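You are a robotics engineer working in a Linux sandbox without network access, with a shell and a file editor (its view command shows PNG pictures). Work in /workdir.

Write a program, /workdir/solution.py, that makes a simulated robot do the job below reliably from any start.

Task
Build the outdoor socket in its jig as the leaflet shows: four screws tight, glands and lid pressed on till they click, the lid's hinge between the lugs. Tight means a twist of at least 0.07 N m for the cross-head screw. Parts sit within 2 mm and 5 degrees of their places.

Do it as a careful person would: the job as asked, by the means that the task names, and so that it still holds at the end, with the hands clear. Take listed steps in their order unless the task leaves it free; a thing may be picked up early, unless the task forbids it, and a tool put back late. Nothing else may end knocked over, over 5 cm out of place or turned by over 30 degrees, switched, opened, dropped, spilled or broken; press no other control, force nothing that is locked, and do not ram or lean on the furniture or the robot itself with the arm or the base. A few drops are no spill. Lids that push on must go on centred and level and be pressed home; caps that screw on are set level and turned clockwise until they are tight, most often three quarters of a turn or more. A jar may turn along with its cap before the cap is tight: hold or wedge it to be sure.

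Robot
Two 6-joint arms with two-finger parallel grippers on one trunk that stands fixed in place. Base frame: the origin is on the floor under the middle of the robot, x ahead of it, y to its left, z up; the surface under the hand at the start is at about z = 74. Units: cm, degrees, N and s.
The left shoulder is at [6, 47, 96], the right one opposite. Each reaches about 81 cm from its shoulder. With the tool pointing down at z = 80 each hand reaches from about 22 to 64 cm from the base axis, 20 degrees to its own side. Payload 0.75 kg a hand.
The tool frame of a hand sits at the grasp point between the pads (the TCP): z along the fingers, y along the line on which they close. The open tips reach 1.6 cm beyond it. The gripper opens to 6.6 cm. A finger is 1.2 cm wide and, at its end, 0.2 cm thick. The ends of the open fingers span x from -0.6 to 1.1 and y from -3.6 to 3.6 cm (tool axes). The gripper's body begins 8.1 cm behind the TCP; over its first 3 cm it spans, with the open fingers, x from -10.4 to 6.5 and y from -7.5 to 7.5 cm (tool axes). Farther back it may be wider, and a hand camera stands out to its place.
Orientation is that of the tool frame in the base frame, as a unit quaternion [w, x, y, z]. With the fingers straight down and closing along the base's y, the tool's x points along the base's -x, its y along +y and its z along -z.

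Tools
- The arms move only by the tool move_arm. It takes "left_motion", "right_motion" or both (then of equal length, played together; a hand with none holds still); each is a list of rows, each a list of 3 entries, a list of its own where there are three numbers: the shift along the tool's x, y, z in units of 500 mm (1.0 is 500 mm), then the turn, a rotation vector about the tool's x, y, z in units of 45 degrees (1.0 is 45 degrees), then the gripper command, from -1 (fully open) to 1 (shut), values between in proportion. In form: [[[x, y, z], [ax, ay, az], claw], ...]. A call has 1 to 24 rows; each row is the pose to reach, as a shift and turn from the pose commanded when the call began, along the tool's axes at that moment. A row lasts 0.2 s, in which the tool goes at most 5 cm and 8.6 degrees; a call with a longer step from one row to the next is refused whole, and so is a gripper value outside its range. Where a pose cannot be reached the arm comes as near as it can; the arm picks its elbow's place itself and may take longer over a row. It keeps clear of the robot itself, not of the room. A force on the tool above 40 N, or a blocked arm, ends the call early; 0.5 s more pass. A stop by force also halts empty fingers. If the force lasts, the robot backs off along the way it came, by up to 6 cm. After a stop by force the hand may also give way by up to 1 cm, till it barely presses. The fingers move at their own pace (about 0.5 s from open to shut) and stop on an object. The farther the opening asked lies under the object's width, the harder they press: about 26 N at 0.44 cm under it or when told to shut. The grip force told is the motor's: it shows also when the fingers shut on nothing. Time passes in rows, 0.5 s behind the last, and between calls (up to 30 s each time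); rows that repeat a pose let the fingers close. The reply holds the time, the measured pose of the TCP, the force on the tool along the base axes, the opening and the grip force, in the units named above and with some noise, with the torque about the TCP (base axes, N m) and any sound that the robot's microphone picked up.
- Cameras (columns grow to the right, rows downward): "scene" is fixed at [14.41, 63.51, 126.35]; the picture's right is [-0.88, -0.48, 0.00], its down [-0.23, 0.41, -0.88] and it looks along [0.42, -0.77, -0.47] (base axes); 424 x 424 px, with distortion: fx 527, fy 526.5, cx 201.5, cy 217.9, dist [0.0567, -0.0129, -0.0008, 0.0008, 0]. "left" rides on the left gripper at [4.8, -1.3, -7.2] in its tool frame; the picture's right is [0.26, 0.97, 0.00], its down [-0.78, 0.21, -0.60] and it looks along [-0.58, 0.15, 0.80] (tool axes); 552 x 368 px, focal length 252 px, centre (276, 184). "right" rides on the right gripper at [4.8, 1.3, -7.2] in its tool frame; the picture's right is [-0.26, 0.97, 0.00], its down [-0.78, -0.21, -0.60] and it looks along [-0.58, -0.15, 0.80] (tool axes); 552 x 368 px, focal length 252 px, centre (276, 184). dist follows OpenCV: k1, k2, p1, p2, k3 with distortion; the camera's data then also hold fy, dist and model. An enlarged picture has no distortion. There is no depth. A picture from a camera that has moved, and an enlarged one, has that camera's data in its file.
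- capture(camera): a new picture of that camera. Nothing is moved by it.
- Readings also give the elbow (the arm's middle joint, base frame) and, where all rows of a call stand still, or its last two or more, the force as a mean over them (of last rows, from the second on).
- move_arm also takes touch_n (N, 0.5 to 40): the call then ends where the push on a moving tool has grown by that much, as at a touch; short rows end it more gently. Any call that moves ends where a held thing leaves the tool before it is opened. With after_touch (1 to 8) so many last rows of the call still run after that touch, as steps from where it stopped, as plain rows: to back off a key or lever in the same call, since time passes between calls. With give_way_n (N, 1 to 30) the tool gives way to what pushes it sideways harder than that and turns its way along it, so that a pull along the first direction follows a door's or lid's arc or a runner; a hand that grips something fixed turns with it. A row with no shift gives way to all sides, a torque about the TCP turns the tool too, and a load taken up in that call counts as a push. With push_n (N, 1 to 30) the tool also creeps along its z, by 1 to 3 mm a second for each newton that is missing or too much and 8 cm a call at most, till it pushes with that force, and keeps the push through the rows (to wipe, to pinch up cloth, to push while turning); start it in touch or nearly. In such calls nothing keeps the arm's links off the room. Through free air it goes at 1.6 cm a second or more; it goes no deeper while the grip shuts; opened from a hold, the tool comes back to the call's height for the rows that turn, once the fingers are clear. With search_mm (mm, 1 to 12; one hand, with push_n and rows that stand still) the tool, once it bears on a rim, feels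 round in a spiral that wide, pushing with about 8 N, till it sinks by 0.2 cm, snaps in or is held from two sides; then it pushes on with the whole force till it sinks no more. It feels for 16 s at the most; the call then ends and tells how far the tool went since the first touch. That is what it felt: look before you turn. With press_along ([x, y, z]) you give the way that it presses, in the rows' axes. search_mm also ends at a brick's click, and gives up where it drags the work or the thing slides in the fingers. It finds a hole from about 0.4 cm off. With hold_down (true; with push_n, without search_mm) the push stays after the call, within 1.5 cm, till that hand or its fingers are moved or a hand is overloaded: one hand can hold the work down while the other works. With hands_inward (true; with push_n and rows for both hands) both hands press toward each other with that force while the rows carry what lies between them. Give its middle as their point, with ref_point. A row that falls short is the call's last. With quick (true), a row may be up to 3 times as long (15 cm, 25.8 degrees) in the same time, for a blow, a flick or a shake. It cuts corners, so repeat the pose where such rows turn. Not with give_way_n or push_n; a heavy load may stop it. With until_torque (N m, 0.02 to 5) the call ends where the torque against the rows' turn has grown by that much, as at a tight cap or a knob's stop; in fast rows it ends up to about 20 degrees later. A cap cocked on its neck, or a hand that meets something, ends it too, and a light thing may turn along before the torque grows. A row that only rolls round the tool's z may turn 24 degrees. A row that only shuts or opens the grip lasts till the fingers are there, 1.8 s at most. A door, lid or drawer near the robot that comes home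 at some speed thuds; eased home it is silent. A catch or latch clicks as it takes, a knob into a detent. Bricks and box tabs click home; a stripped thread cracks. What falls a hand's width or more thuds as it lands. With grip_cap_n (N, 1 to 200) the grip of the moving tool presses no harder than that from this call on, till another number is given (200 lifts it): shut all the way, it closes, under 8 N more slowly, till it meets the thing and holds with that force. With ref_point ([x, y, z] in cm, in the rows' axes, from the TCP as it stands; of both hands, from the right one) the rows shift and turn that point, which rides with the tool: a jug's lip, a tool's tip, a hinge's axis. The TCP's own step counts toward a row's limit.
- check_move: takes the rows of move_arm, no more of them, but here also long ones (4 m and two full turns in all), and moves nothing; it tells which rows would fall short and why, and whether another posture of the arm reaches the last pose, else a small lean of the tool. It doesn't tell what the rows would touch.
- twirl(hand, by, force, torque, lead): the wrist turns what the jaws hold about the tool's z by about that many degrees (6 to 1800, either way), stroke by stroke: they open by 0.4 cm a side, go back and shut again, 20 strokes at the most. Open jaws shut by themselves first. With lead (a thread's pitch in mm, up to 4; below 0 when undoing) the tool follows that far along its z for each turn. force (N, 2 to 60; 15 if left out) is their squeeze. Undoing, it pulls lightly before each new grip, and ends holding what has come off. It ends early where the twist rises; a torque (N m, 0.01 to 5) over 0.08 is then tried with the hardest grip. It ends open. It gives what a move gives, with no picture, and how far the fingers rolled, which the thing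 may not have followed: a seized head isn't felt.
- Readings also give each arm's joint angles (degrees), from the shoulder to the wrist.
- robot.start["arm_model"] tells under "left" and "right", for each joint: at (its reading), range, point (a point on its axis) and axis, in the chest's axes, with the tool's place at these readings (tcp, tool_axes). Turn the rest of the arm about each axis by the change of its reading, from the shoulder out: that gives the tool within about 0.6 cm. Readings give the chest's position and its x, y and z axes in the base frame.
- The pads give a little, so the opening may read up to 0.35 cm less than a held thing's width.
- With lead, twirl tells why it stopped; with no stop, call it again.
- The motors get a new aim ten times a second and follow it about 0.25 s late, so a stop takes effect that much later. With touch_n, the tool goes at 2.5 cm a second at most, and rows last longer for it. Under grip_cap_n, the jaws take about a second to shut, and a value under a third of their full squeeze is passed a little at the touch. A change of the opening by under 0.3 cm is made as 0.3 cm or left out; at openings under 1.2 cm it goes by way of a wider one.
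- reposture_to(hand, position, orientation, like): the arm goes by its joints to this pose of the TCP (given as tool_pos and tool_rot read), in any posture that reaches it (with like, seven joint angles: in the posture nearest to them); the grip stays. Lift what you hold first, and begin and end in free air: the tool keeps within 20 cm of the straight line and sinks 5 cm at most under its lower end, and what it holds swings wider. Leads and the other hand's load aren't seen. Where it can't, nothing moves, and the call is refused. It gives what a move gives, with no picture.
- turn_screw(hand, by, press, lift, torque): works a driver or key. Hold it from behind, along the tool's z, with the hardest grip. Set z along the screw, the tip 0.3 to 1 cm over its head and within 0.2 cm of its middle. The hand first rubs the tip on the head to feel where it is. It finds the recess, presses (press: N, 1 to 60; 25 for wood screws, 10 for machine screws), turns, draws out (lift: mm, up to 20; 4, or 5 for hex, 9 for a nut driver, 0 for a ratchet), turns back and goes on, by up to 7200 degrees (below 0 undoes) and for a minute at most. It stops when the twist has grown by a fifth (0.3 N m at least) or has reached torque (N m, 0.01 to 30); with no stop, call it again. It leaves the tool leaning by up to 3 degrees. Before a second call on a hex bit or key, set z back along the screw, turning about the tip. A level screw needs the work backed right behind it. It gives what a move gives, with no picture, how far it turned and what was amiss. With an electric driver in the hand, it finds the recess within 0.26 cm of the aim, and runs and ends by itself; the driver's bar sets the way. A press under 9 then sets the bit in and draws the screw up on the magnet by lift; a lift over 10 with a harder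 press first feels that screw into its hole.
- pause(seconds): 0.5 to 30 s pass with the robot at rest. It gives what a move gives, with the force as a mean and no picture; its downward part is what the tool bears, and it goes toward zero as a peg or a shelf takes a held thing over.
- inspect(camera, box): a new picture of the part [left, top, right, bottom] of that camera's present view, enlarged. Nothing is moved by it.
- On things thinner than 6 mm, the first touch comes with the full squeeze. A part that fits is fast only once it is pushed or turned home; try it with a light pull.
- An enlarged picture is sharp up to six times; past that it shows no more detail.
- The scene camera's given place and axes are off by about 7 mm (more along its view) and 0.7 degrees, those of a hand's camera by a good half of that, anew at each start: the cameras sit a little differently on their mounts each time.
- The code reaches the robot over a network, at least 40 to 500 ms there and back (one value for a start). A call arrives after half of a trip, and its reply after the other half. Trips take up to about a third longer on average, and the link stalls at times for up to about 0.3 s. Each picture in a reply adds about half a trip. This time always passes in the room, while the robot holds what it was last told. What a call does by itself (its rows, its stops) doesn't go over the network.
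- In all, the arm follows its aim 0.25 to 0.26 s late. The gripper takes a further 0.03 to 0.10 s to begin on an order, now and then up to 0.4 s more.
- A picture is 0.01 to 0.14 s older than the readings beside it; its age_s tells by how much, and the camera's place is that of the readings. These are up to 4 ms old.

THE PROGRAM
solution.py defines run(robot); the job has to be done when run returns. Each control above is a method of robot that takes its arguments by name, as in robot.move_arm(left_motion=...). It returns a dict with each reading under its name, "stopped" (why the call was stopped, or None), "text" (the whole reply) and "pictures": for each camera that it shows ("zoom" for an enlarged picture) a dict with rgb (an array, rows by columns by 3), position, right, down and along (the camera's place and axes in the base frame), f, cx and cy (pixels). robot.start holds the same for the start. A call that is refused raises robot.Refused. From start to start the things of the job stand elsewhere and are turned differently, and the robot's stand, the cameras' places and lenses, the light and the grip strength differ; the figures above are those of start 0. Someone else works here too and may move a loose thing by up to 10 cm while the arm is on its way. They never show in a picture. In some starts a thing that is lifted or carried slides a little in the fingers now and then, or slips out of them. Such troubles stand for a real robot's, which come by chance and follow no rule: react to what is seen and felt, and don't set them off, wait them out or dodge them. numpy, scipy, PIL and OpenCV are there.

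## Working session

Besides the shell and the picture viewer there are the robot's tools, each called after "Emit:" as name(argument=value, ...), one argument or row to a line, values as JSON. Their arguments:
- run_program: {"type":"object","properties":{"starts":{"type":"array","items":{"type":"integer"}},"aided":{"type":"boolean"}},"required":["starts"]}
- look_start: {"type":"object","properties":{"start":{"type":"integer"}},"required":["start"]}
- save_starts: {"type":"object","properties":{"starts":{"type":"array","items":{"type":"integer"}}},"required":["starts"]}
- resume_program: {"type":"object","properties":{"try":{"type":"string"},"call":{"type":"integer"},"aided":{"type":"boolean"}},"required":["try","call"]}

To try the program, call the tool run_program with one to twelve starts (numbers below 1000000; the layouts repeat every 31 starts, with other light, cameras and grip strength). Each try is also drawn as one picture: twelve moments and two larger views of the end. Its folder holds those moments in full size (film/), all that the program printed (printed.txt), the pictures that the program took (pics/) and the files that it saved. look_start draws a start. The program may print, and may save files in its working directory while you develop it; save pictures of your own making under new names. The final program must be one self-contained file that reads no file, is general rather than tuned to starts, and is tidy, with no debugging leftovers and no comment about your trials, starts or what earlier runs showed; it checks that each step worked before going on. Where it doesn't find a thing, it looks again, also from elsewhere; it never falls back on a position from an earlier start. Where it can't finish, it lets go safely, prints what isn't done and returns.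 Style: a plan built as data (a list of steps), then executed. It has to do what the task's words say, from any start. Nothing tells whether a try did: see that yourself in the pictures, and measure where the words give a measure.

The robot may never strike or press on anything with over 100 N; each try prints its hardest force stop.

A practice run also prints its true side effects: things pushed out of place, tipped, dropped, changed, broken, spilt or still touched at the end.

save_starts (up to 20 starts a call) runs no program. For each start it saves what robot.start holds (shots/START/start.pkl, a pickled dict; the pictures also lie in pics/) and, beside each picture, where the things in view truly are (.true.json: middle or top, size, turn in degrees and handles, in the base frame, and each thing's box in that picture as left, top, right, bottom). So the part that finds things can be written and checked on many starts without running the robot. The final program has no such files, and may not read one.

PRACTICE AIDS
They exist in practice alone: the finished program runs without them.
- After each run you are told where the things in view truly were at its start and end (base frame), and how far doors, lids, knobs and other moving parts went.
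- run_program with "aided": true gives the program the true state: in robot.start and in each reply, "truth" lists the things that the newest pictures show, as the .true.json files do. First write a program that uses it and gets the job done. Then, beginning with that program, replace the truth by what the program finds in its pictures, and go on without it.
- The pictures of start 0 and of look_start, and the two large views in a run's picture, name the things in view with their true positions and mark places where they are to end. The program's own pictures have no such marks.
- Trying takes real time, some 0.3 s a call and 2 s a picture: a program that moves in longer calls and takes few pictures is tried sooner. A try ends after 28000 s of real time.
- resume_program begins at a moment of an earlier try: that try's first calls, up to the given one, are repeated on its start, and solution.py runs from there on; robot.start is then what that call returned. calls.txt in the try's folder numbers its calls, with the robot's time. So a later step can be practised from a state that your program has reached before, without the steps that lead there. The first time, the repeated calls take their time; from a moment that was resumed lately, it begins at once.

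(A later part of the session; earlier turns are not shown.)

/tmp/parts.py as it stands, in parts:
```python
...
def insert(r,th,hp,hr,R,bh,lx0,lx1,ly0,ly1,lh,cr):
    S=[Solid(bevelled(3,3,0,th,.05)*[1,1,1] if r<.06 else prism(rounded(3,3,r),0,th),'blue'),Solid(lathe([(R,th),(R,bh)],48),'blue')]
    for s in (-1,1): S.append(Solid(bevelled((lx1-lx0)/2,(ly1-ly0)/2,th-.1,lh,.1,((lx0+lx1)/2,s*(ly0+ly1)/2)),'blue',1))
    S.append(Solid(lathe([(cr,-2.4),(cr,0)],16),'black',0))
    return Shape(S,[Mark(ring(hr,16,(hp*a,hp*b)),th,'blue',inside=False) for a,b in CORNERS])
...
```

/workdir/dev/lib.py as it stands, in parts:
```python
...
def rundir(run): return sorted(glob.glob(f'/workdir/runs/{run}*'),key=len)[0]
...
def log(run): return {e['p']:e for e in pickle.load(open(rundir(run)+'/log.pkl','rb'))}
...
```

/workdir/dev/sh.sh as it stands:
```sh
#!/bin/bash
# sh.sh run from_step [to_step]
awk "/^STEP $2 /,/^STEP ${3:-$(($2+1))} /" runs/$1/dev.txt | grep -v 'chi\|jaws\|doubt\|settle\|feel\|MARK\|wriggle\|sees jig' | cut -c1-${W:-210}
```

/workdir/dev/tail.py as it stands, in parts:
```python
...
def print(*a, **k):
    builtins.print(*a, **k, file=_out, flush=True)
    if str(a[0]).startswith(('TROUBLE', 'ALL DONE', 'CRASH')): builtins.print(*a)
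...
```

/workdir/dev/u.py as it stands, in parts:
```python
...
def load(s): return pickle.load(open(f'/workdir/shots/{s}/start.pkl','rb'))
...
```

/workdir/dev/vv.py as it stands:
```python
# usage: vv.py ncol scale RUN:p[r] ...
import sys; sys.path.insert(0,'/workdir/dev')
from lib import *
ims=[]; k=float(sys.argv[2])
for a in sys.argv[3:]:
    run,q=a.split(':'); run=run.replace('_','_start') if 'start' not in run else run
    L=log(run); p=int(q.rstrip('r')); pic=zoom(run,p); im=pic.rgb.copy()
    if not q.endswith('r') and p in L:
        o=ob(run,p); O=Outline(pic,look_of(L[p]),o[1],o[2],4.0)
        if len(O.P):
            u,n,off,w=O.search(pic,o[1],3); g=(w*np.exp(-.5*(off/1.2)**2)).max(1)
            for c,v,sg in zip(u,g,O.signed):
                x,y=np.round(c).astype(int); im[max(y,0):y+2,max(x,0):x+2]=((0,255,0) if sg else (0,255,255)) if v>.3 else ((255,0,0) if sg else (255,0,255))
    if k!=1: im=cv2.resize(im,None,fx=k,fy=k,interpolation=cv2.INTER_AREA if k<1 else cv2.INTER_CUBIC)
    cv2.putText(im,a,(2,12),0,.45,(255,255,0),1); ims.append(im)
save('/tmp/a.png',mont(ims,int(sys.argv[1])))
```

```bash
cd /workdir; export OMP_NUM_THREADS=1 OPENBLAS_NUM_THREADS=1; awk '/^\[616\] pick/,/^TROUBLE/' runs/063_start137/dev.txt | cut -c1-200 | head -40; python3 dev/vv.py 3 1 063_137:152 063_137:156 063_137:158 063_137:181 063_137:219r 063_137:229
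```

```text
[616] pick (True, 4.43, array([-0.  , -0.  ,  0.01, -0.22,  0.26, -0.26]))
  doubt 0.10
  doubt 0.10
  doubt 0.10
  doubt 0.10
  [620 p151] r sees insert 0.87 n658 reach 0.2 d [0.01 0.   0.01] [ 0.   0.2 -0. ]
  [621 p152] r sees jig 0.85 n363 reach 0.3 d [-0.02  0.04 -0.01] [ 0.1 -0.2 -0. ]
    chi 1.1 [ 0.02 -0.04  0.01 -0.15  0.17  0.02] [0.01 0.01 0.03 0.12 0.1  0.08] [-0.4  0.1 -0.2  1.1  0.2 -4.6 -0.2  0.2 -0.2]
  line up [-0.2   0.15  1.51] [ 0.5  0.5 -0.2]
[622] settle (array([-0.08,  0.02, -0.19]), array([-0.1 ,  0.21, -0.04]))
  [623 p153] r sees insert 0.91 n649 reach 0.2 d [-0.   -0.   -0.01] [ 0. -0.  0.]
  [624 p154] r sees jig 0.86 n415 reach 0.2 d [ 0.   -0.01  0.02] [ 0.  -0.   0.1]
    chi 0.4 [-0.    0.01 -0.02 -0.02  0.02 -0.07] [0.01 0.01 0.02 0.11 0.09 0.08] [-0.4  0.1 -0.2  1.1  0.2 -4.6 -0.2  0.2 -0.2]
  line up [-0.11  0.03 -0.21] [-0.1  0.2 -0.1]
  [625 p155] r sees insert 0.90 n648 reach 0.2 d [0. 0. 0.] [ 0. -0. -0.]
  [626 p156] r sees jig 0.86 n438 reach 0.1 d [0.   0.02 0.03] [ 0.1 -0.   0. ]
    chi 0.8 [-0.   -0.02 -0.03 -0.07  0.01 -0.02] [0.01 0.01 0.02 0.11 0.1  0.08] [-0.4  0.1 -0.2  1.1  0.2 -4.6 -0.2  0.2 -0.2]
  line up [-0.11  0.02  2.27] [-0.1  0.2 -0.1]
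[632] settle (array([-0.21,  0.62,  0.5 ]), array([ 0.74, -0.26,  0.61]))
  [633 p157] r sees insert 0.88 n654 reach 0.2 d [-0.02  0.01  0.07] [ 0.6  1.  -0.1]
  [634 p158] r sees jig 0.89 n531 reach 0.1 d [ 0.03 -0.   -0.05] [-0.   0.   0.1]
    chi 1.8 [-0.03  0.    0.05  0.02 -0.02 -0.06] [0.01 0.01 0.02 0.1  0.09 0.07] [-0.4  0.1 -0.2  1.1  0.2 -4.6 -0.2  0.2 -0.2]
  line up [-0.29  0.71  0.62] [1.4 0.7 0.5]
[640] settle (array([-0.19,  0.52,  0.56]), array([ 0.54, -0.24,  0.46]))
  [641 p159] r sees insert 0.89 n650 reach 0.2 d [-0.02  0.    0.03] [ 0.3  0.8 -0.2]
  [642 p160] r sees jig 0.91 n533 reach 0.1 d [ 0.01  0.01 -0.02] [0.1 0.  0.1]
    chi 0.8 [-0.01 -0.01  0.02 -0.11 -0.02 -0.07] [0.01 0.01 0.02 0.1  0.09 0.07] [-0.4  0.1 -0.2  1.1  0.2 -4.6 -0.3  0.2 -0.2]
  line up [-0.25  0.57  0.6 ] [0.8 0.6 0.3]
[648] settle (array([-0.05,  0.44,  0.56]), array([ 0.51, -0.56,  0.41]))
  [649 p161] r sees insert 0.91 n644 reach 0.2 d [-0.02 -0.    0.  ] [ 0.1  0.8 -0.2]
  [650 p162] r sees jig 0.93 n520 reach 0.1 d [ 0.04 -0.01 -0.02] [ 0.  -0.  -0.1]
    chi 1.1 [-0.04  0.01  0.02 -0.02  0.04  0.07] [0.01 0.01 0.02 0.1  0.1  0.07] [-0.4  0.1 -0.2  1.1  0.2 -4.6 -0.3  0.2 -0.2]
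  line up [-0.11  0.48  0.58] [0.6 0.2 0.2]
[656] settle (array([-0.09,  0.44,  0.6 ]), array([ 0.5 , -0.37,  0.31]))
  [657 p163] r sees insert 0.92 n648 reach 0.2 d [-0.01 -0.   -0.  ] [-0.   0.4 -0.2]
  [658 p164] r sees jig 0.93 n513 reach 0.1 d [-0.03  0.01  0.01] [ 0.   0.1 -0.1]
    chi 0.5 [ 0.03 -0.01 -0.01 -0.01 -0.06  0.05] [0.01 0.01 0.02 0.1  0.1  0.07] [-0.4  0.1 -0.2  1.1  0.2 -4.6 -0.3  0.2 -0.2]
  line up [-0.07  0.46  0.59] [ 0.5 -0.   0.2]
[664] settle (array([-0.15, -0.19, -0.89]), array([-0.63,  0.68,  0.25]))
  [665 p165] r sees insert 0.84 n654 reach 0.2 d [0.09 0.03 0.07] [-0.7 -2.2 -1.3]
```

View /tmp/a.png

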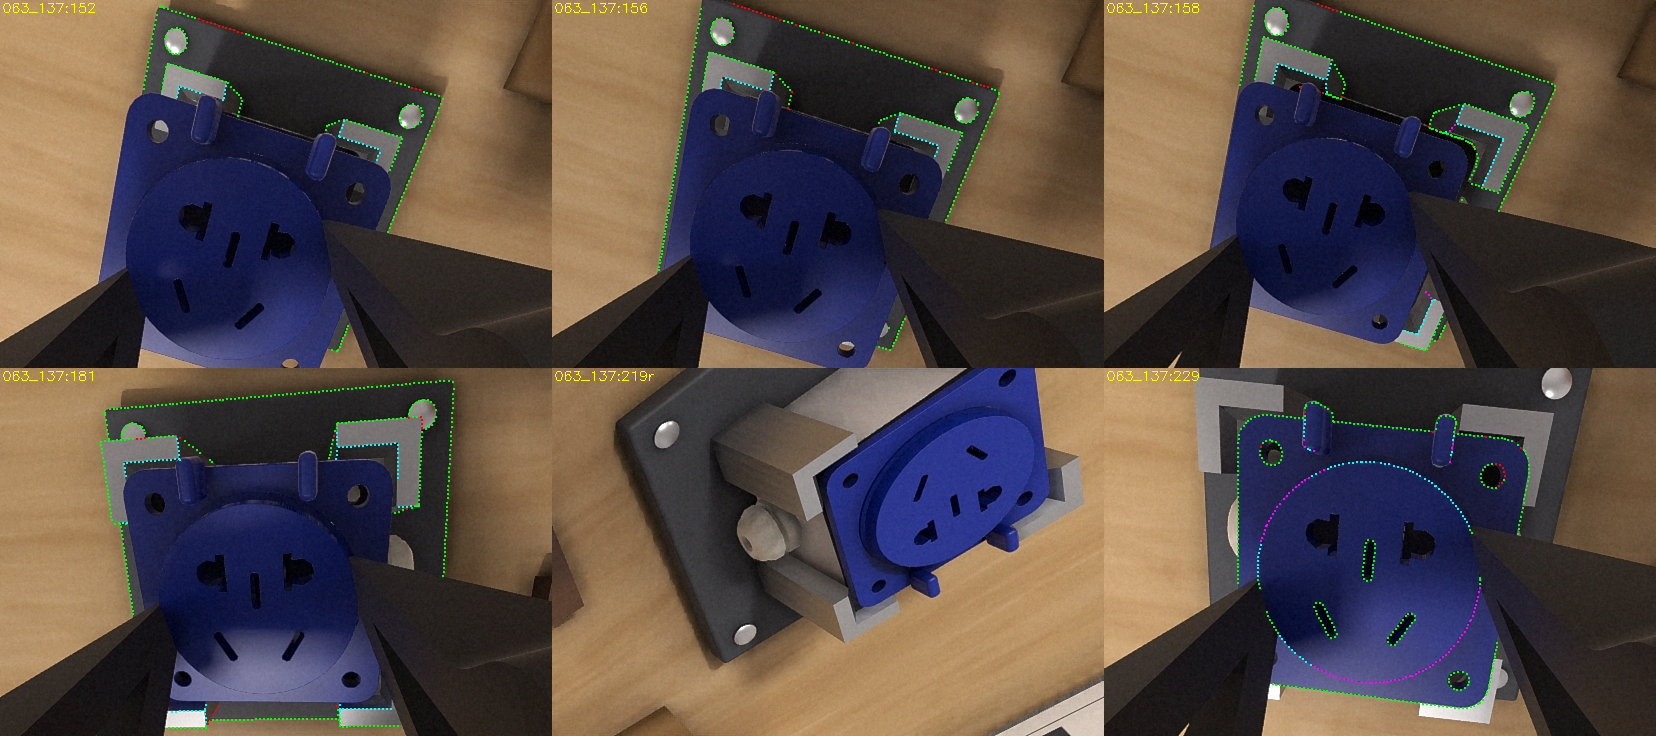

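```bash
cd /workdir; export OMP_NUM_THREADS=1 OPENBLAS_NUM_THREADS=1; cat > /tmp/t.py <<'E'
import sys; sys.path.insert(0,'/workdir/dev')
from lib import *
run='063_start137'; L=log(run)
for p in (112,152,156,158,164,166,179,181,183):
    if p in L: print(p,[(t['name'][-6:],t['centre'],t.get('yaw'),t.get('tilt')) for t in L[p]['truth'] if any(w in t['name'] for w in ('large gasket','insert','terminal strip','socket box'))])
for s in pickle.load(open(rundir(run)+'/set.pkl','rb')):
    if 621<s['n']<642 or 716<s['n']<726: print(s['n'],s['off'],s['q']-s['path'][-1],s['sag'],s['way'],s['q'].round(0))
E
python3 /tmp/t.py; W=190 dev/sh.sh 063_start137 9 12 | sed -n '131,400p' | grep -v 'line up\|reach 0.2\|reach 1.3 ' | head -70
```

```text
112 [('et box', [50.4, -5.1, 77.9], 90.0, 0), (' strip', [50.5, -5.1, 76.4], 180.0, 0), ('gasket', [50.4, -5.0, 80.5], 0.0, 0), ('insert', [38.8, 6.7, 76.2], 143.0, 0)]
152 [('et box', [50.4, -5.1, 77.9], 90.0, 0), (' strip', [50.5, -5.1, 76.4], 180.0, 0), ('gasket', [50.4, -5.0, 80.5], 0.0, 0), ('insert', [50.3, -4.9, 85.0], -90.0, 0)]
156 [('et box', [50.4, -5.1, 77.9], 90.0, 0), (' strip', [50.5, -5.1, 76.4], 180.0, 0), ('gasket', [50.4, -5.0, 80.5], 0.0, 0), ('insert', [50.4, -5.0, 83.2], -90.0, 0)]
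158 [('et box', [50.4, -5.0, 77.9], 90.0, 0), (' strip', [50.5, -5.0, 76.4], 179.0, 0), ('gasket', [50.4, -5.0, 80.5], 0.0, 0), ('insert', [50.2, -4.3, 81.5], -90.0, 1)]
164 [('et box', [50.5, -5.1, 77.9], 90.0, 0), (' strip', [50.5, -5.1, 76.4], 179.0, 0), ('gasket', [50.5, -5.0, 80.5], 0.0, 0), ('insert', [50.4, -4.6, 81.5], -90.0, 1)]
166 [('et box', [50.4, -5.0, 77.9], 90.0, 0), (' strip', [50.4, -5.1, 76.4], 179.0, 0), ('gasket', [50.4, -5.1, 80.5], 0.0, 0), ('insert', [50.5, -5.2, 80.1], -91.0, 2)]
179 [('et box', [50.4, -5.1, 77.9], 90.0, 0), (' strip', [50.4, -5.1, 76.4], 179.0, 0), ('gasket', [50.3, -4.9, 80.7], 0.0, 3), ('insert', [50.3, -4.9, 83.3], -90.0, 0)]
181 [('et box', [50.5, -5.0, 77.9], 90.0, 0), (' strip', [50.5, -5.1, 76.4], 180.0, 0), ('gasket', [50.4, -5.0, 80.5], 0.0, 0), ('insert', [50.6, -5.0, 80.7], -91.0, 11)]
183 [('et box', [50.5, -5.0, 77.9], 90.0, 0), (' strip', [50.5, -5.1, 76.4], 180.0, 0), ('gasket', [50.4, -4.9, 80.5], 0.0, 0), ('insert', [50.2, -4.6, 81.5], -90.0, 3)]
622 [-0.082  0.021 -0.189] [ 0.051  0.195 -0.047  0.062  0.078  0.078] [-0.197  0.945 -0.677  0.46   0.351 -0.15 ] [-1.  1.  1. -1. -1.  1.] [  45.  -32.   45.   -6.   62. -159.]
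627 [-0.391  0.589  0.588] [ 0.57  -0.502 -0.115  0.259  0.122 -0.216] [-0.156  1.1   -0.714  0.509  0.414 -0.15 ] [-1.  1.  1. -1. -1.  1.] [  46.  -31.   46.   -5.   59. -159.]
628 [-0.382  0.595  0.586] [ 0.572 -0.377 -0.376  0.268  0.373  0.242] [ 0.3    0.698 -0.806  0.509  0.512 -0.15 ] [-1.  1.  1. -1. -1.  1.] [  46.  -31.   46.   -5.   59. -159.]
629 [-0.38   0.595  0.583] [ 0.539 -0.166 -0.829  0.387  0.858 -0.207] [ 0.605  0.497 -1.007  0.509  0.71  -0.15 ] [-1.  1.  1. -1. -1.  1.] [  46.  -30.   46.   -5.   60. -159.]
630 [-0.359  0.621  0.57 ] [ 0.523 -0.465 -0.135  0.417 -0.006  0.158] [ 0.821  0.431 -1.338  0.509  1.054 -0.233] [-1.  1.  1. -1. -1.  1.] [  46.  -31.   46.   -5.   59. -159.]
631 [-0.253  0.615  0.494] [ 0.444 -0.461  0.067  0.407 -0.487 -0.027] [ 0.988  0.282 -1.381  0.643  1.052 -0.233] [-1.  1.  1. -1. -1.  1.] [  46.  -31.   46.   -5.   58. -159.]
632 [-0.207  0.624  0.502] [ 0.416 -0.243 -0.398  0.434 -0.088 -0.319] [ 1.121  0.144 -1.361  0.765  0.906 -0.241] [-1.  1.  1. -1. -1.  1.] [  46.  -31.   46.   -5.   59. -159.]
635 [-0.256  0.646  0.604] [ 0.458 -0.454 -0.181  0.448 -0.209  0.076] [ 1.246  0.071 -1.48   0.895  0.879 -0.337] [-1.  1.  1. -1. -1.  1.] [  46.  -31.   46.   -7.   58. -158.]
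636 [-0.246  0.561  0.592] [ 0.456 -0.475 -0.132  0.249 -0.108  0.039] [ 1.612  0.071 -1.625  1.253  0.712 -0.276] [-1.  1.  1. -1. -1.  1.] [  46.  -31.   47.   -7.   58. -158.]
637 [-0.206  0.539  0.581] [ 0.44  -0.387 -0.286  0.17   0.018 -0.068] [ 1.855 -0.182 -1.625  1.386  0.654 -0.255] [-1.  1.  1. -1. -1.  1.] [  46.  -31.   46.   -7.   58. -158.]
638 [-0.195  0.518  0.571] [ 0.424 -0.396 -0.247  0.153 -0.01   0.039] [ 2.031 -0.337 -1.739  1.386  0.662 -0.282] [-1.  1.  1. -1. -1.  1.] [  46.  -31.   46.   -7.   58. -158.]
639 [-0.195  0.518  0.571] [ 0.424 -0.396 -0.247  0.153 -0.01   0.039] [ 2.167 -0.464 -1.739  1.386  0.659 -0.27 ] [-1.  1.  1. -1. -1.  1.] [  46.  -31.   46.   -7.   58. -158.]
640 [-0.189  0.519  0.56 ] [ 0.389 -0.303 -0.429  0.266  0.164 -0.17 ] [ 2.294 -0.582 -1.739  1.386  0.656 -0.259] [-1.  1.  1. -1. -1.  1.] [  46.  -31.   46.   -7.   59. -159.]
718 [ 0.365 -0.253  0.644] [-0.299 -0.389 -0.446 -0.268  0.674  0.071] [-0.048  0.977 -0.601  0.39   0.398 -0.023] [ 1.  1.  1. -1. -1.  1.] [  48.  -32.   50.  -18.   56. -130.]
719 [ 0.369 -0.218  0.517] [-0.301 -0.384 -0.163 -0.298  0.193 -0.154] [-0.287  0.665 -0.958  0.176  0.938  0.033] [ 1.  1.  1. -1. -1.  1.] [  48.  -32.   50.  -18.   55. -130.]
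720 [ 0.306 -0.185  0.456] [-0.282 -0.383 -0.072 -0.152  0.105 -0.059] [-0.287  0.46  -1.045  0.017  1.041 -0.049] [ 1.  1.  1. -1. -1.  1.] [  49.  -32.   50.  -18.   55. -130.]
721 [ 0.066 -0.084  0.114] [ 0.058 -0.132  0.123 -0.561  0.02   0.309] [-0.4    0.307 -1.045 -0.044  1.083 -0.049] [ 1.  1.  1. -1. -1.  1.] [  49.  -32.   50.  -18.   55. -130.]
722 [-0.133  0.027 -0.605] [ 0.004  0.517  0.096  0.315 -0.317 -0.248] [-0.4    0.265 -1.006 -0.223  1.089  0.05 ] [ 1.  1.  1. -1. -1.  1.] [  49.  -31.   50.  -18.   55. -130.]
723 [-0.152  0.042 -0.463] [-0.019  0.288  0.258  0.462 -0.409 -0.102] [-0.399  0.42  -0.977 -0.129  0.994 -0.024] [ 1.  1.  1. -1. -1.  1.] [  49.  -31.   50.  -17.   55. -130.]
  [903 p234] r sees insert 0.85 n738 reach 0.6 d [-0.03  0.05 -0.06] [-0.2  0.1  0. ]
  misfit insert [-0.02  0.04  0.01 -0.23  0.06  0.03]
CPU 72
STEP 10 stand screw 1 in its hole
[903] plan ('screw 1', (False,), 'right', 29, array([ 0. ,  0. , -0.4]), 'n', array([52.52, -2.39]), -90, array([ 0.48,  0.06, -0.87]), True)
  [909 p236] r sees screw 1 0.00 n0 reach 0.7 d [-0.  0.  0.] [0. 0. 0.]
[909] pick (False, 1.58, None)
  [915 p239] r sees stand 0.79 n408 reach 1.0 d [ 0.   -0.02 -0.03] [ 0.1 -0.2  0.1]
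[915] plan ('screw 1', (False,), 'right', 22, array([ 0. , -0. , -0.4]), 'n', array([52.52, -2.39]), 30, array([ 0.32,  0.19, -0.93]), True)
  [921 p241] r sees screw 1 0.63 n136 reach 0.6 d [ 0.    0.02 -0.  ] [-0.1 -0.  -0.3]
  [923 p242] r sees screw 1 0.67 n159 reach 0.3 d [ 0.02 -0.01 -0.05] [-0.1  0.   0. ]
  [929 p243] r sees screw 1 0.93 n213 reach 0.3 d [-0.02 -0.   -0.11] [-2.6 -0.5  0.3]
[929] pick (True, 0.81, array([-0.04, -0.  , -0.12, -2.73, -0.83,  0.15]))
  [933 p245] r sees screw hole 0.64 n57 reach 0.3 d [ 0.    0.02 -0.01] [-0.  0. -0.]
  misfit screw 1 [-0.   -0.03  0.   -1.12  1.14 -0.18]
CPU 7
STEP 11 stand screw 2 in its hole
[966] plan ('screw 2', (False,), 'right', 15, array([-0. ,  0. , -0.4]), 'n', array([52.52, -6.97]), -38, array([ 0.18,  0.18, -0.97]), True)
  [970 p254] r sees stand 0.86 n355 reach 1.2 d [ 0.03 -0.01 -0.04] [-0.1 -0.4 -0. ]
  [971 p255] r sees screw 2 0.62 n143 reach 0.6 d [0.01 0.01 0.01] [-0.  -0.1 -0.3]
  [973 p256] r sees screw 2 0.64 n172 reach 0.3 d [-0.01 -0.    0.01] [ 0.  -0.1 -0. ]
  [975 p257] r sees screw 2 0.71 n170 reach 0.3 d [ 0.02 -0.02  0.  ] [ 0.  -0.1  0. ]
  [982 p258] r sees screw 2 0.90 n226 reach 0.3 d [ 0.01 -0.05 -0.08] [ 0.3  3.1 -0. ]
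[982] pick (True, 0.83, array([ 0.  , -0.18, -0.15, -0.2 ,  3.14, -0.11]))
DROP screw 2 [52.34 -6.88 88.2 ]
trouble in 11 stand screw 2 in its hole : dropped screw 2
[994] plan ('screw 2', (False,), 'right', 22, array([-0. ,  0. , -0.4]), 'n', array([52.52, -6.97]), -8, array([ 0.05,  0.37, -0.93]), True)
  [998 p263] r sees screw 2 0.62 n103 reach 1.2 d [-0.16  0.2   0.14] [-1.6 -0.2  0.2]
[998] pick (False, 1.66, None)
[998] plan ('screw 2', (False,), 'right', 29, array([-0. ,  0. , -0.3]), 'n', array([52.52, -6.97]), 0, array([ 0.  ,  0.48, -0.87]), True)
  [1002 p264] r sees screw 2 0.64 n104 reach 1.2 d [-0.   -0.09  0.12] [ 0.4 -1.7  0.1]
  [1004 p265] r sees screw 2 0.69 n163 reach 0.3 d [-0.01 -0.07  0.08] [ 2.3  7.4 -0. ]
  [1010 p266] r sees screw 2 0.82 n230 reach 0.3 d [ 0.08 -0.25  0.04] [ 0.   9.9 -0.4]
[1010] pick (True, 0.85, array([ 0.08, -0.35,  0.03,  0.2 ,  9.94, -0.46]))
  [1014 p268] r sees screw hole 0.73 n59 reach 0.3 d [-0.01  0.02 -0.  ] [-0.1 -0.   0. ]
  [1016 p270] r sees screw hole 0.74 n59 reach 0.1 d [0.01 0.   0.02] [-0.1 -0.1 -0. ]
  misfit screw 2 [-0.24  0.1   0.05 -2.4   2.56  0.61]
  misfit screw 2 [-0.12  0.52  0.07 -0.54  1.4   0.75]
  misfit screw 2 [-0.16  0.41  0.2   5.   -8.9   0.47]
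TROUBLE in 11 stand screw 2 in its hole : the screw 2 does not sit right
[1094] plan None
[1094] plan None
  [1099 p293] r sees electric driver 0.92 n299 reach 1.5 d [ 0.45  0.03 -0.05] [ 0.2 -0.9  0.7]
  [1101 p294] r sees electric driver 0.96 n283 reach 0.6 d [ 0.14 -0.12  0.04] [-0.2 -0.6 -0.4]
  [1103 p295] r sees electric driver 0.97 n289 reach 0.6 d [0.12 0.02 0.01] [-0.  -0.3 -0.1]
  [1108 p296] r sees electric driver 0.91 n434 reach 0.6 d [0.11 0.04 0.04] [ 0.2 -0.3 -0.1]
TROUBLE in 11 stand screw 2 in its hole : there is no room to move the screw 2 to
  [1111 p297] r sees hole in the tool block 0.96 n69 reach 1.6 d [ 0.26 -0.02  0.01] [-0.   0.1  0. ]
  [1113 p299] r sees hole in the tool block 0.93 n72 reach 0.4 d [-0.01 -0.01 -0.05] [-0.1  0.2  0. ]
  [1117 p301] r sees hole in the tool block 0.97 n61 reach 0.4 d [ 0.03  0.05 -0.01] [-0. -0.  0.]
[1149] plan ('screw 2', (False,), 'right', 15, array([-0.28, -0.03, -0.37]), 'n', array([34.51, -5.15]), -120, array([ 0.11, -0.07, -0.99]), False)
  [1154 p309] r sees screw 2 0.71 n147 reach 1.2 d [ 0.08  0.02 -0.13] [-0.7  3.7 -3.9]
  [1156 p310] r sees screw 2 0.71 n249 reach 0.3 d [ 0.01  0.03 -0.12] [ 2.7 -0.1 -0.2]
[1161] pick (False, 2.39, None)
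[1161] plan ('screw 2', (False,), 'right', 15, array([-0.12, -0.18, -0.2 ]), 'F', array([32.  , -0.98]), 15, array([-0.21,  0.05, -0.98]), False)
  [1166 p311] r sees screw 2 0.67 n136 reach 1.2 d [ 0.25  0.31 -0.06] [-0.7 -1.6  2.5]
  [1168 p312] r sees screw 2 0.70 n216 reach 0.3 d [-0.    0.09 -0.05] [-4.  -3.1  0.1]
[1173] pick (False, 2.11, None)
[1173] plan ('screw 2', (False,), 'right', 52, array([ 0. ,  0. , -0.3]), 'n', array([52.52, -6.97]), -172, array([ 0.39,  0.68, -0.62]), True)
  [1179 p313] r sees screw 2 0.58 n140 reach 1.2 d [ 0.79 -0.54  0.21] [-2.5 -0.9 -4.2]
[1179] pick (False, 1.6, None)
[1179] plan ('screw 2', (False,), 'right', 52, array([-0. ,  0. , -0.4]), 'n', array([52.52, -6.97]), -158, array([ 0.39,  0.68, -0.62]), True)
  [1183 p314] r sees screw 2 0.64 n129 reach 1.2 d [-0.15  0.09 -0.04] [-2.3 -1.5 -3.1]
[1183] pick (False, 1.6, None)
[1183] plan ('screw 2', (False,), 'right', 52, array([-0. ,  0. , -0.4]), 'n', array([52.52, -6.97]), -165, array([ 0.39,  0.68, -0.62]), True)
  [1187 p315] r sees screw 2 0.53 n134 reach 1.2 d [ 0.04 -0.15  0.12] [-4.  -2.   1.5]
[1187] pick (False, 1.6, None)
[1187] plan ('screw 2', (False,), 'right', 52, array([-0. ,  0. , -0.4]), 'n', array([52.52, -6.97]), -158, array([ 0.39,  0.68, -0.62]), True)
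[1191] pick (False, 1.6, None)
[1191] plan ('screw 2', (False,), 'right', 52, array([-0. ,  0. , -0.3]), 'n', array([52.52, -6.97]), -165, array([ 0.39,  0.68, -0.62]), True)
```

```bash
cd /workdir; for r in runs/05[0-9]_* runs/06[0-3]_*; do f=$r/dev.txt; [ -f $f ] || continue; n=$(grep -c "pick (True" $f); s=$(grep -i "slipped out" $f | sed 's/.*: the //; s/ slipped.*//' | tr '\n' ';'); d=$(grep -c "^ALL DONE" $f); echo "${r#runs/} picks $n done $d slips: $s"; done | awk '$3>0' | grep -v "slips: $" ; echo; cat runs/05[0-9]_*/dev.txt runs/06[0-3]_*/dev.txt | grep -c "pick (True"
```

```text
050_start29 picks 3 done 0 slips: box;
051_start29 picks 6 done 0 slips: terminal strip;right gland;
053_start3 picks 19 done 0 slips: gasket;lid;
056_start2 picks 2 done 0 slips: box;
056_start25 picks 4 done 0 slips: terminal strip;
057_start2 picks 11 done 0 slips: box;right gland;
057_start29 picks 9 done 0 slips: gasket;
058_start16 picks 7 done 0 slips: box;left gland;
058_start20 picks 12 done 0 slips: right gland;right gland;gasket;insert;
060_start11 picks 14 done 0 slips: gasket;insert;
060_start16 picks 14 done 0 slips: insert;insert;
060_start2 picks 18 done 1 slips: left gland;
060_start20 picks 17 done 1 slips: gasket;insert;
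060_start23 picks 19 done 1 slips: gasket;
060_start25 picks 2 done 0 slips: box;
060_start28 picks 11 done 0 slips: screw 1;
060_start3 picks 14 done 1 slips: gasket;
062_start131 picks 15 done 0 slips: screw 4;
062_start133 picks 18 done 1 slips: gasket;gasket;
062_start134 picks 16 done 1 slips: terminal strip;
062_start16 picks 19 done 1 slips: box;terminal strip;left gland;
062_start6 picks 10 done 0 slips: insert;insert;
063_start136 picks 22 done 1 slips: gasket;gasket;
063_start137 picks 21 done 0 slips: insert;
063_start138 picks 16 done 0 slips: gasket;
063_start139 picks 16 done 0 slips: terminal strip;
063_start140 picks 23 done 1 slips: gasket;
063_start146 picks 9 done 0 slips: left gland;

1011
```

```bash
cd /workdir; W=190 dev/sh.sh 063_start144 3 | head -50;  W=190 dev/sh.sh 063_start140 3 | grep -v "reach 2.5" | head -80
```

```text
STEP 3 set the box into the jig
[43] plan ('box', (False,), 'left', 0, array([0. , 0. , 3.9]), 'F', array([29.,  9.]), -75, array([-0.,  0., -1.]), False)
  [47 p20] l sees box 0.93 n950 reach 1.5 d [0.04 0.36 0.08] [-0.9  0.3  0.5]
  [49 p21] l sees box 0.88 n1074 reach 0.6 d [ 0.   -0.    0.03] [-0.1  0.  -0.1]
  [54 p22] l sees box 0.84 n1119 reach 0.3 d [-0.01  0.01 -0.02] [0.  0.1 0.4]
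[54] pick (True, 5.92, array([-0.08, -0.  ,  0.05,  0.07,  0.06,  0.35]))
  [57 p23] l sees box 0.82 n1119 reach 0.2 d [ 0.  0. -0.] [ 0. -0.  0.]
  [68 p24] l sees box 0.93 n933 reach 1.5 d [-0.01 -0.06  0.01] [-0.5 -0.  -0. ]
[68] plan ('box', (False,), 'right', 22, array([-0.8,  0. ,  3.9]), 'F', array([50.64, -4.93]), -180, array([ 0.37,  0.  , -0.93]), True)
  [74 p25] r sees box 0.94 n808 reach 1.6 d [-0.06 -0.02 -0.  ] [ 0.4 -0.3 -0.4]
  [76 p26] r sees box 0.82 n969 reach 0.7 d [-0.03  0.01  0.  ] [0.1 0.  0. ]
  [78 p27] r sees box 0.82 n975 reach 0.7 d [ 0.01 -0.   -0.03] [ 0.  -0.1  0. ]
  [80 p28] r sees box 0.84 n968 reach 0.7 d [0.02 0.01 0.01] [-0.1 -0.   0. ]
  [91 p29] r sees box 0.27 n1049 reach 0.3 d [0.27 0.18 0.11] [ 2.5 -3.6 -0.8]
  [91 p29] r sees box 0.77 n1011 reach 0.8 d [-0.23  0.92 -0.01] [-0.   0.  -0.6]
[91] pick (True, 5.92, array([-0.94,  0.01,  0.04,  0.07, -0.03, -0.8 ]))
DROP box [42.02  3.59 86.49]
  [95]  heard: thud
trouble in 3 set the box into the jig : dropped box
  [102 p32] r sees box 0.35 n281 reach 2.4 d [2.91 0.57 0.06] [6.1 0.2 3.6]
  [102 p32] r sees box 0.70 n146 reach 2.4 d [2.86 0.43 4.24] [29.3 86.3 -1.9]
  [102 p32] r sees box 0.60 n173 reach 2.4 d [ 2.74  0.17 -0.74] [ 4.7  1.7 -2.5]
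  [102 p32] r sees box 0.56 n139 reach 2.4 d [ 2.73  0.57 -0.19] [-1.4 -1.7  0.7]
  [103 p33] r sees box 0.03 n396 reach 2.4 d [ 2.83 -0.01 -2.37] [-1.5 -0.3 -2.7]
  [103 p33] r sees box 0.07 n251 reach 2.4 d [ 2.83 -0.8  -2.19] [ 1.9 -0.6  4.6]
  [103 p33] r sees box 0.06 n214 reach 2.4 d [ 1.96  1.1  -2.5 ] [-0.1  0.1  1.8]
  [103 p33] r sees box 0.15 n266 reach 2.4 d [ 1.9  -1.88 -2.5 ] [1.4 0.  3.6]
  [103 p33] r sees box 0.12 n369 reach 2.4 d [ 1.95 -0.58 -0.62] [-0.5  2.8 -3.4]
  [103 p33] r sees box 0.17 n290 reach 2.4 d [ 2.14 -1.48  0.5 ] [-2.7  7.1 -5.6]
  [103 p33] r sees box 0.15 n278 reach 2.4 d [ 1.63 -2.93 -1.23] [-2.5  2.4  5.6]
  [103 p33] r sees box 0.21 n248 reach 2.4 d [ 1.36 -1.93 -1.15] [-14.6  -0.7  10.8]
  [103 p33] r sees box 0.15 n295 reach 0.6 d [ 0.05 -0.11  0.76] [-5.9 -6.9 -7.5]
  [103 p33] r sees box 0.12 n240 reach 0.6 d [-0.77 -1.81  2.44] [-13.3  -0.8  -4.5]
  [103 p33] r sees box 0.21 n251 reach 0.6 d [-0.26 -0.42  0.56] [-0.4 -0.2  1.4]
  [103 p33] r sees box 0.22 n252 reach 0.6 d [-0.27 -0.42  0.55] [-0.3 -0.3  1.6]
  [103 p33] r sees box 0.09 n518 reach 0.6 d [ 1.46  0.17 -0.73] [ -9.  -13.   -9.7]
  [103 p33] r sees box 0.16 n314 reach 0.6 d [-1.16 -1.74  1.88] [ 0.7 -3.4  6.5]
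  [103 p33] r sees box 0.09 n396 reach 0.6 d [ 0.06  0.74 -1.55] [ 2.3 -3.2  3.6]
  [103 p33] r sees box 0.16 n361 reach 0.6 d [-0.91 -2.33  2.79] [-4.3  5.7  0.9]
  [103 p33] r sees box 0.15 n333 reach 0.6 d [ 0.36  0.25 -1.07] [-6.3 -5.7  7.7]
  [103 p33] r sees box 0.15 n362 reach 0.6 d [-0.91 -2.31  2.77] [-4.3  5.5  1. ]
  [103 p33] r sees box 0.11 n596 reach 0.6 d [-0.7  -0.23 -1.71] [-17.1  13.2   5.9]
  [103 p33] r sees box 0.15 n338 reach 0.6 d [ 0.49  0.4  -1.33] [-6.3 -8.2  9.2]
  [103 p33] r sees box 0.17 n182 reach 0.6 d [-1.09 -1.86  1.8 ] [-1.3  0.3  1.8]
  [103 p33] r sees box 0.15 n307 reach 0.6 d [-1.   -2.54  3.08] [-4.8  4.2  4.1]
  [103 p33] r sees box 0.21 n292 reach 0.6 d [ 0.68  0.81 -1.03] [-0.4  3.5 -2.9]
  [103 p33] r sees box 0.21 n287 reach 0.6 d [ 0.61  0.74 -0.94] [-0.5  3.3 -2.8]
  [103 p33] r sees box 0.14 n231 reach 0.6 d [ 5.05  4.19 -7.02] [-10.1 -18.1 -28.9]
  [103 p33] r sees box 0.08 n280 reach 0.6 d [ 2.2   3.42 -4.86] [  3.  -11.1 -12.6]
  [103 p33] r sees box 0.17 n268 reach 0.6 d [-1.14 -2.05  1.8 ] [-1.4  0.5  1.8]
STEP 3 set the box into the jig
[61] plan ('box', (False,), 'right', 22, array([-0.8,  0. ,  3.9]), 'F', array([50.59, -4.9 ]), -180, array([ 0.37,  0.  , -0.93]), True)
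  [67 p30] r sees box 0.93 n835 reach 1.4 d [ 0.03  0.02 -0.09] [-0.1 -0.3 -0.1]
  [69 p31] r sees box 0.88 n998 reach 0.5 d [-0.02 -0.01 -0.  ] [-0.1  0.   0.1]
  [76 p32] r sees box 0.78 n1014 reach 0.3 d [-0.01 -0.05 -0.02] [-0.1  0.  -0.5]
[76] pick (True, 5.9, array([ 0.1 , -0.04, -0.13, -0.45,  0.04, -0.44]))
DROP box [37.95  1.77 82.38]
trouble in 3 set the box into the jig : dropped box
  [87 p35] r sees box 0.14 n545 reach 2.4 d [-0.18 -2.12  2.23] [-0.2 -1.4  0.1]
  [87 p35] r sees box 0.54 n241 reach 2.4 d [-0.39 -1.82  1.65] [90.3  0.1 -0.7]
  [87 p35] r sees box 0.62 n242 reach 2.4 d [-0.52 -2.11  1.72] [-0.  -2.6 -0.1]
  [87 p35] r sees box 0.50 n356 reach 2.4 d [-0.14 -2.13  2.62] [ 0.7 -4.  -0.2]
  [87 p35] r sees box 0.29 n357 reach 2.4 d [ 1.03 -1.72  1.26] [ 5.9  5.9 -4.4]
  [87 p35] r sees box 0.65 n200 reach 2.4 d [-0.06 -2.74 -0.08] [37.8 -4.8  1.2]
  [87 p35] r sees box 0.52 n188 reach 2.4 d [ 0.16 -1.98  0.05] [-4.4  3.5 -1.2]
  [87 p35] r sees box 0.56 n286 reach 2.4 d [ 0.88 -1.68  0.43] [ -6.1 -12.2  -3.8]
  [87 p35] r sees box 0.44 n198 reach 0.6 d [0.22 0.41 0.04] [13.6 -4.7  1.7]
  [87 p35] r sees box 0.47 n262 reach 0.6 d [-0.02 -0.09  0.21] [-4.9  0.3 -0.2]
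  [87 p35] r sees box 0.66 n204 reach 0.6 d [0.   0.02 0.01] [ 1.1 -0.4 -0.1]
  [87 p35] r sees box 0.55 n246 reach 0.6 d [-0.07 -0.19  1.04] [-5.6  0.2 -0.3]
  [87 p35] r sees box 0.52 n351 reach 0.6 d [ 0.43 -0.22  0.18] [ 24.  -12.1   4.1]
  [87 p35] r sees box 0.42 n248 reach 0.6 d [ 0.54  0.28 -0.49] [-10.7   0.4  -0.8]
  [87 p35] r sees box 0.42 n249 reach 0.6 d [0.49 0.23 0.29] [-5.2 -0.1 -0.3]
  [87 p35] r sees box 0.22 n546 reach 0.6 d [ 0.47  0.13 -0.69] [1.  1.1 0. ]
  [87 p35] r sees box 0.52 n320 reach 0.6 d [0.22 1.16 3.53] [20.8  0.   1.8]
  [87 p35] r sees box 0.23 n524 reach 0.6 d [0.27 0.53 0.49] [8.  1.6 0.8]
  [87 p35] r sees box 0.45 n353 reach 0.6 d [ 0.45 -0.05  0.43] [ 2.8 -1.4  0.3]
  [87 p35] r sees box 0.49 n266 reach 0.6 d [0.24 1.15 3.35] [20.4  0.6  1.8]
  [87 p35] r sees box 0.42 n223 reach 0.6 d [ 0.52  0.27 -0.4 ] [-9.5 -0.9 -0.9]
  [87 p35] r sees box 0.15 n583 reach 0.6 d [-0.79  1.5   0.  ] [20.3 10.3  0.8]
  [87 p35] r sees box 0.61 n285 reach 0.6 d [ 0.03  0.07 -0.45] [2.4 0.7 0.5]
  [87 p35] r sees box 0.52 n285 reach 0.6 d [ 0.03  0.09 -0.38] [ 2.7 -0.1  0.2]
  [87 p35] r sees box 0.51 n317 reach 0.6 d [ 0.47 -0.2   0.1 ] [14.4 -4.   1.6]
  [87 p35] r sees box 0.50 n288 reach 0.6 d [0.45 0.15 0.64] [-2.2  0.1 -0.2]
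  [87 p35] r sees box 0.57 n291 reach 0.6 d [0.23 1.15 3.2 ] [20.1  0.7  1.8]
  [87 p35] r sees box 0.45 n223 reach 0.6 d [ 0.54  0.27 -0.45] [-9.5 -0.6 -0.8]
  [87 p35] r sees box 0.15 n585 reach 0.6 d [-0.78  1.5  -0.03] [20.2 10.2  0.8]
  [87 p35] r sees box 0.58 n292 reach 0.6 d [ 0.38 -0.12  1.52] [ 2.1 -0.4  0.2]
  [87 p35] r sees box 0.58 n250 reach 0.6 d [-0.17 -0.25  2.14] [-8.6  0.8 -0.4]
  [87 p35] r sees box 0.56 n252 reach 0.6 d [-0.17 -0.24  2.19] [-7.7  0.1 -0.5]
  [88 p36] r sees box 0.21 n370 reach 2.4 d [-2.5  -2.22  0.5 ] [ 2.9  0.4 -5.9]
  [88 p36] r sees box 0.67 n110 reach 2.4 d [-0.82 -1.69 -3.18] [ 2.  90.9  2.5]
  [88 p36] r sees box 0.51 n108 reach 2.4 d [-1.92 -2.31 -0.59] [ 2.7 -0.6 -0.4]
  [88 p36] r sees box 0.63 n125 reach 2.4 d [-2.46 -2.48  0.53] [ 3.   1.4 -5.7]
  [88 p36] r sees box 0.16 n644 reach 2.4 d [-1.81 -1.05  2.06] [-1.5 -7.2  2.8]
  [88 p36] r sees box 0.45 n270 reach 2.4 d [-1.34 -1.82 -1.14] [ -4.5 -56.7  -8.4]
  [88 p36] r sees box 0.52 n203 reach 2.4 d [-1.16 -1.8  -1.34] [-6.2 -1.7 -2.5]
  [88 p36] r sees box 0.38 n237 reach 2.4 d [-1.55 -2.1   0.36] [-5.9  0.7 -2. ]
  [88 p36] r sees box 0.41 n153 reach 0.6 d [ 0.08  0.   -0.29] [-0.2 -1.8 -0.2]
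  [88 p36] r sees box 0.39 n107 reach 0.6 d [ 0.69 -0.02  0.27] [-0.1 -1.4 -0.2]
  [88 p36] r sees box 0.52 n198 reach 0.6 d [ 0.11  0.   -0.27] [-0.2 -0.8 -0.2]
  [88 p36] r sees box 0.52 n194 reach 0.6 d [-0.11 -0.03  0.43] [-0.1  1.  -0.1]
  [88 p36] r sees box 0.21 n339 reach 0.6 d [ 0.44 -0.5  -0.85] [-0.6  3.6  0.1]
  [88 p36] r sees box 0.37 n131 reach 0.6 d [-0.68 -0.62  1.83] [0.6 9.6 0.5]
  [88 p36] r sees box 0.49 n179 reach 0.6 d [-0.86 -0.67  2.52] [-0.7  0.3 -0.4]
  [88 p36] r sees box 0.37 n270 reach 0.6 d [-0.65 -0.66  2.89] [-0.2 -0.6 -0.3]
  [88 p36] r sees box 0.41 n221 reach 0.6 d [-0.88 -0.65  2.56] [-0.2  0.3 -0.2]
  [88 p36] r sees box 0.13 n220 reach 0.6 d [-0.04 -0.48  0.47] [4.6 6.4 0.3]
  [88 p36] r sees box 0.26 n266 reach 0.6 d [ 0.14 -1.43 -0.35] [-9.6 -3.3 -6.7]
  [88 p36] r sees box 0.43 n240 reach 0.6 d [-0.87 -0.65  2.55] [-0.2  0.3 -0.2]
  [88 p36] r sees box 0.49 n192 reach 0.6 d [-0.86 -0.67  2.53] [-0.7  0.3 -0.4]
  [88 p36] r sees box 0.45 n295 reach 0.6 d [-0.14 -0.54  0.83] [1.1 3.3 0.8]
  [88 p36] r sees box 0.47 n241 reach 0.6 d [ 0.43  0.05 -1.18] [-0.2 -5.4 -0.4]
  [88 p36] r sees box 0.45 n250 reach 0.6 d [ 0.41  0.05 -1.12] [-0.2 -5.2 -0.4]
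  [88 p36] r sees box 0.19 n195 reach 0.6 d [ 2.43 -0.32 -3.71] [-3.5  5.6 -1.2]
  [88 p36] r sees box 0.42 n220 reach 0.6 d [-0.88 -0.65  2.56] [-0.2  0.4 -0.2]
  [88 p36] r sees box 0.35 n183 reach 0.6 d [-0.88 -0.64  2.53] [ 0.3  0.5 -0.3]
  [88 p36] r sees box 0.50 n149 reach 0.6 d [-0.51 -0.59  1.36] [-0.5 -4.7 -0.4]
  [88 p36] r sees box 0.39 n261 reach 0.6 d [-0.18 -0.55  0.9 ] [0.9 2.8 0.7]
  [88 p36] r sees box 0.16 n377 reach 0.6 d [ 0.7  -0.65  0.36] [-4.3 -0.4 -2.7]
  [88 p36] r sees box 0.33 n141 reach 0.6 d [ 0.14 -0.05  0.69] [-0.1 -2.1 -0.3]
  [88 p36] r sees box 0.50 n147 reach 0.6 d [-0.12 -0.02  0.36] [-0.1  1.6  0.1]
  [93 p38] r sees box 0.06 n537 reach 2.4 d [-0.14  1.25  0.75] [0.  1.4 1. ]
  [93 p38] r sees box 0.20 n360 reach 2.4 d [0.59 1.12 0.25] [0.2 0.3 0.7]
  [93 p38] r sees box 0.13 n368 reach 2.4 d [ 1.57 -0.45 -0.71] [0.1 0.7 5.4]
  [93 p38] r sees box 0.05 n295 reach 2.4 d [ 1.27 -0.74 -0.55] [ 0.9  0.2 -2.8]
  [93 p38] r sees box 0.12 n389 reach 2.4 d [ 0.38 -1.59  0.66] [-5.6 -0.9  5.3]
  [93 p38] r sees box 0.20 n519 reach 2.4 d [0.03 1.32 0.36] [-0.2  2.9  5.6]
  [93 p38] r sees box 0.23 n413 reach 2.4 d [-0.9   0.51  1.27] [-1.  -5.6 -3.4]
  [93 p38] r sees box 0.23 n500 reach 2.4 d [-1.77  0.85  2.05] [-2.8 -7.6 -6.8]
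```

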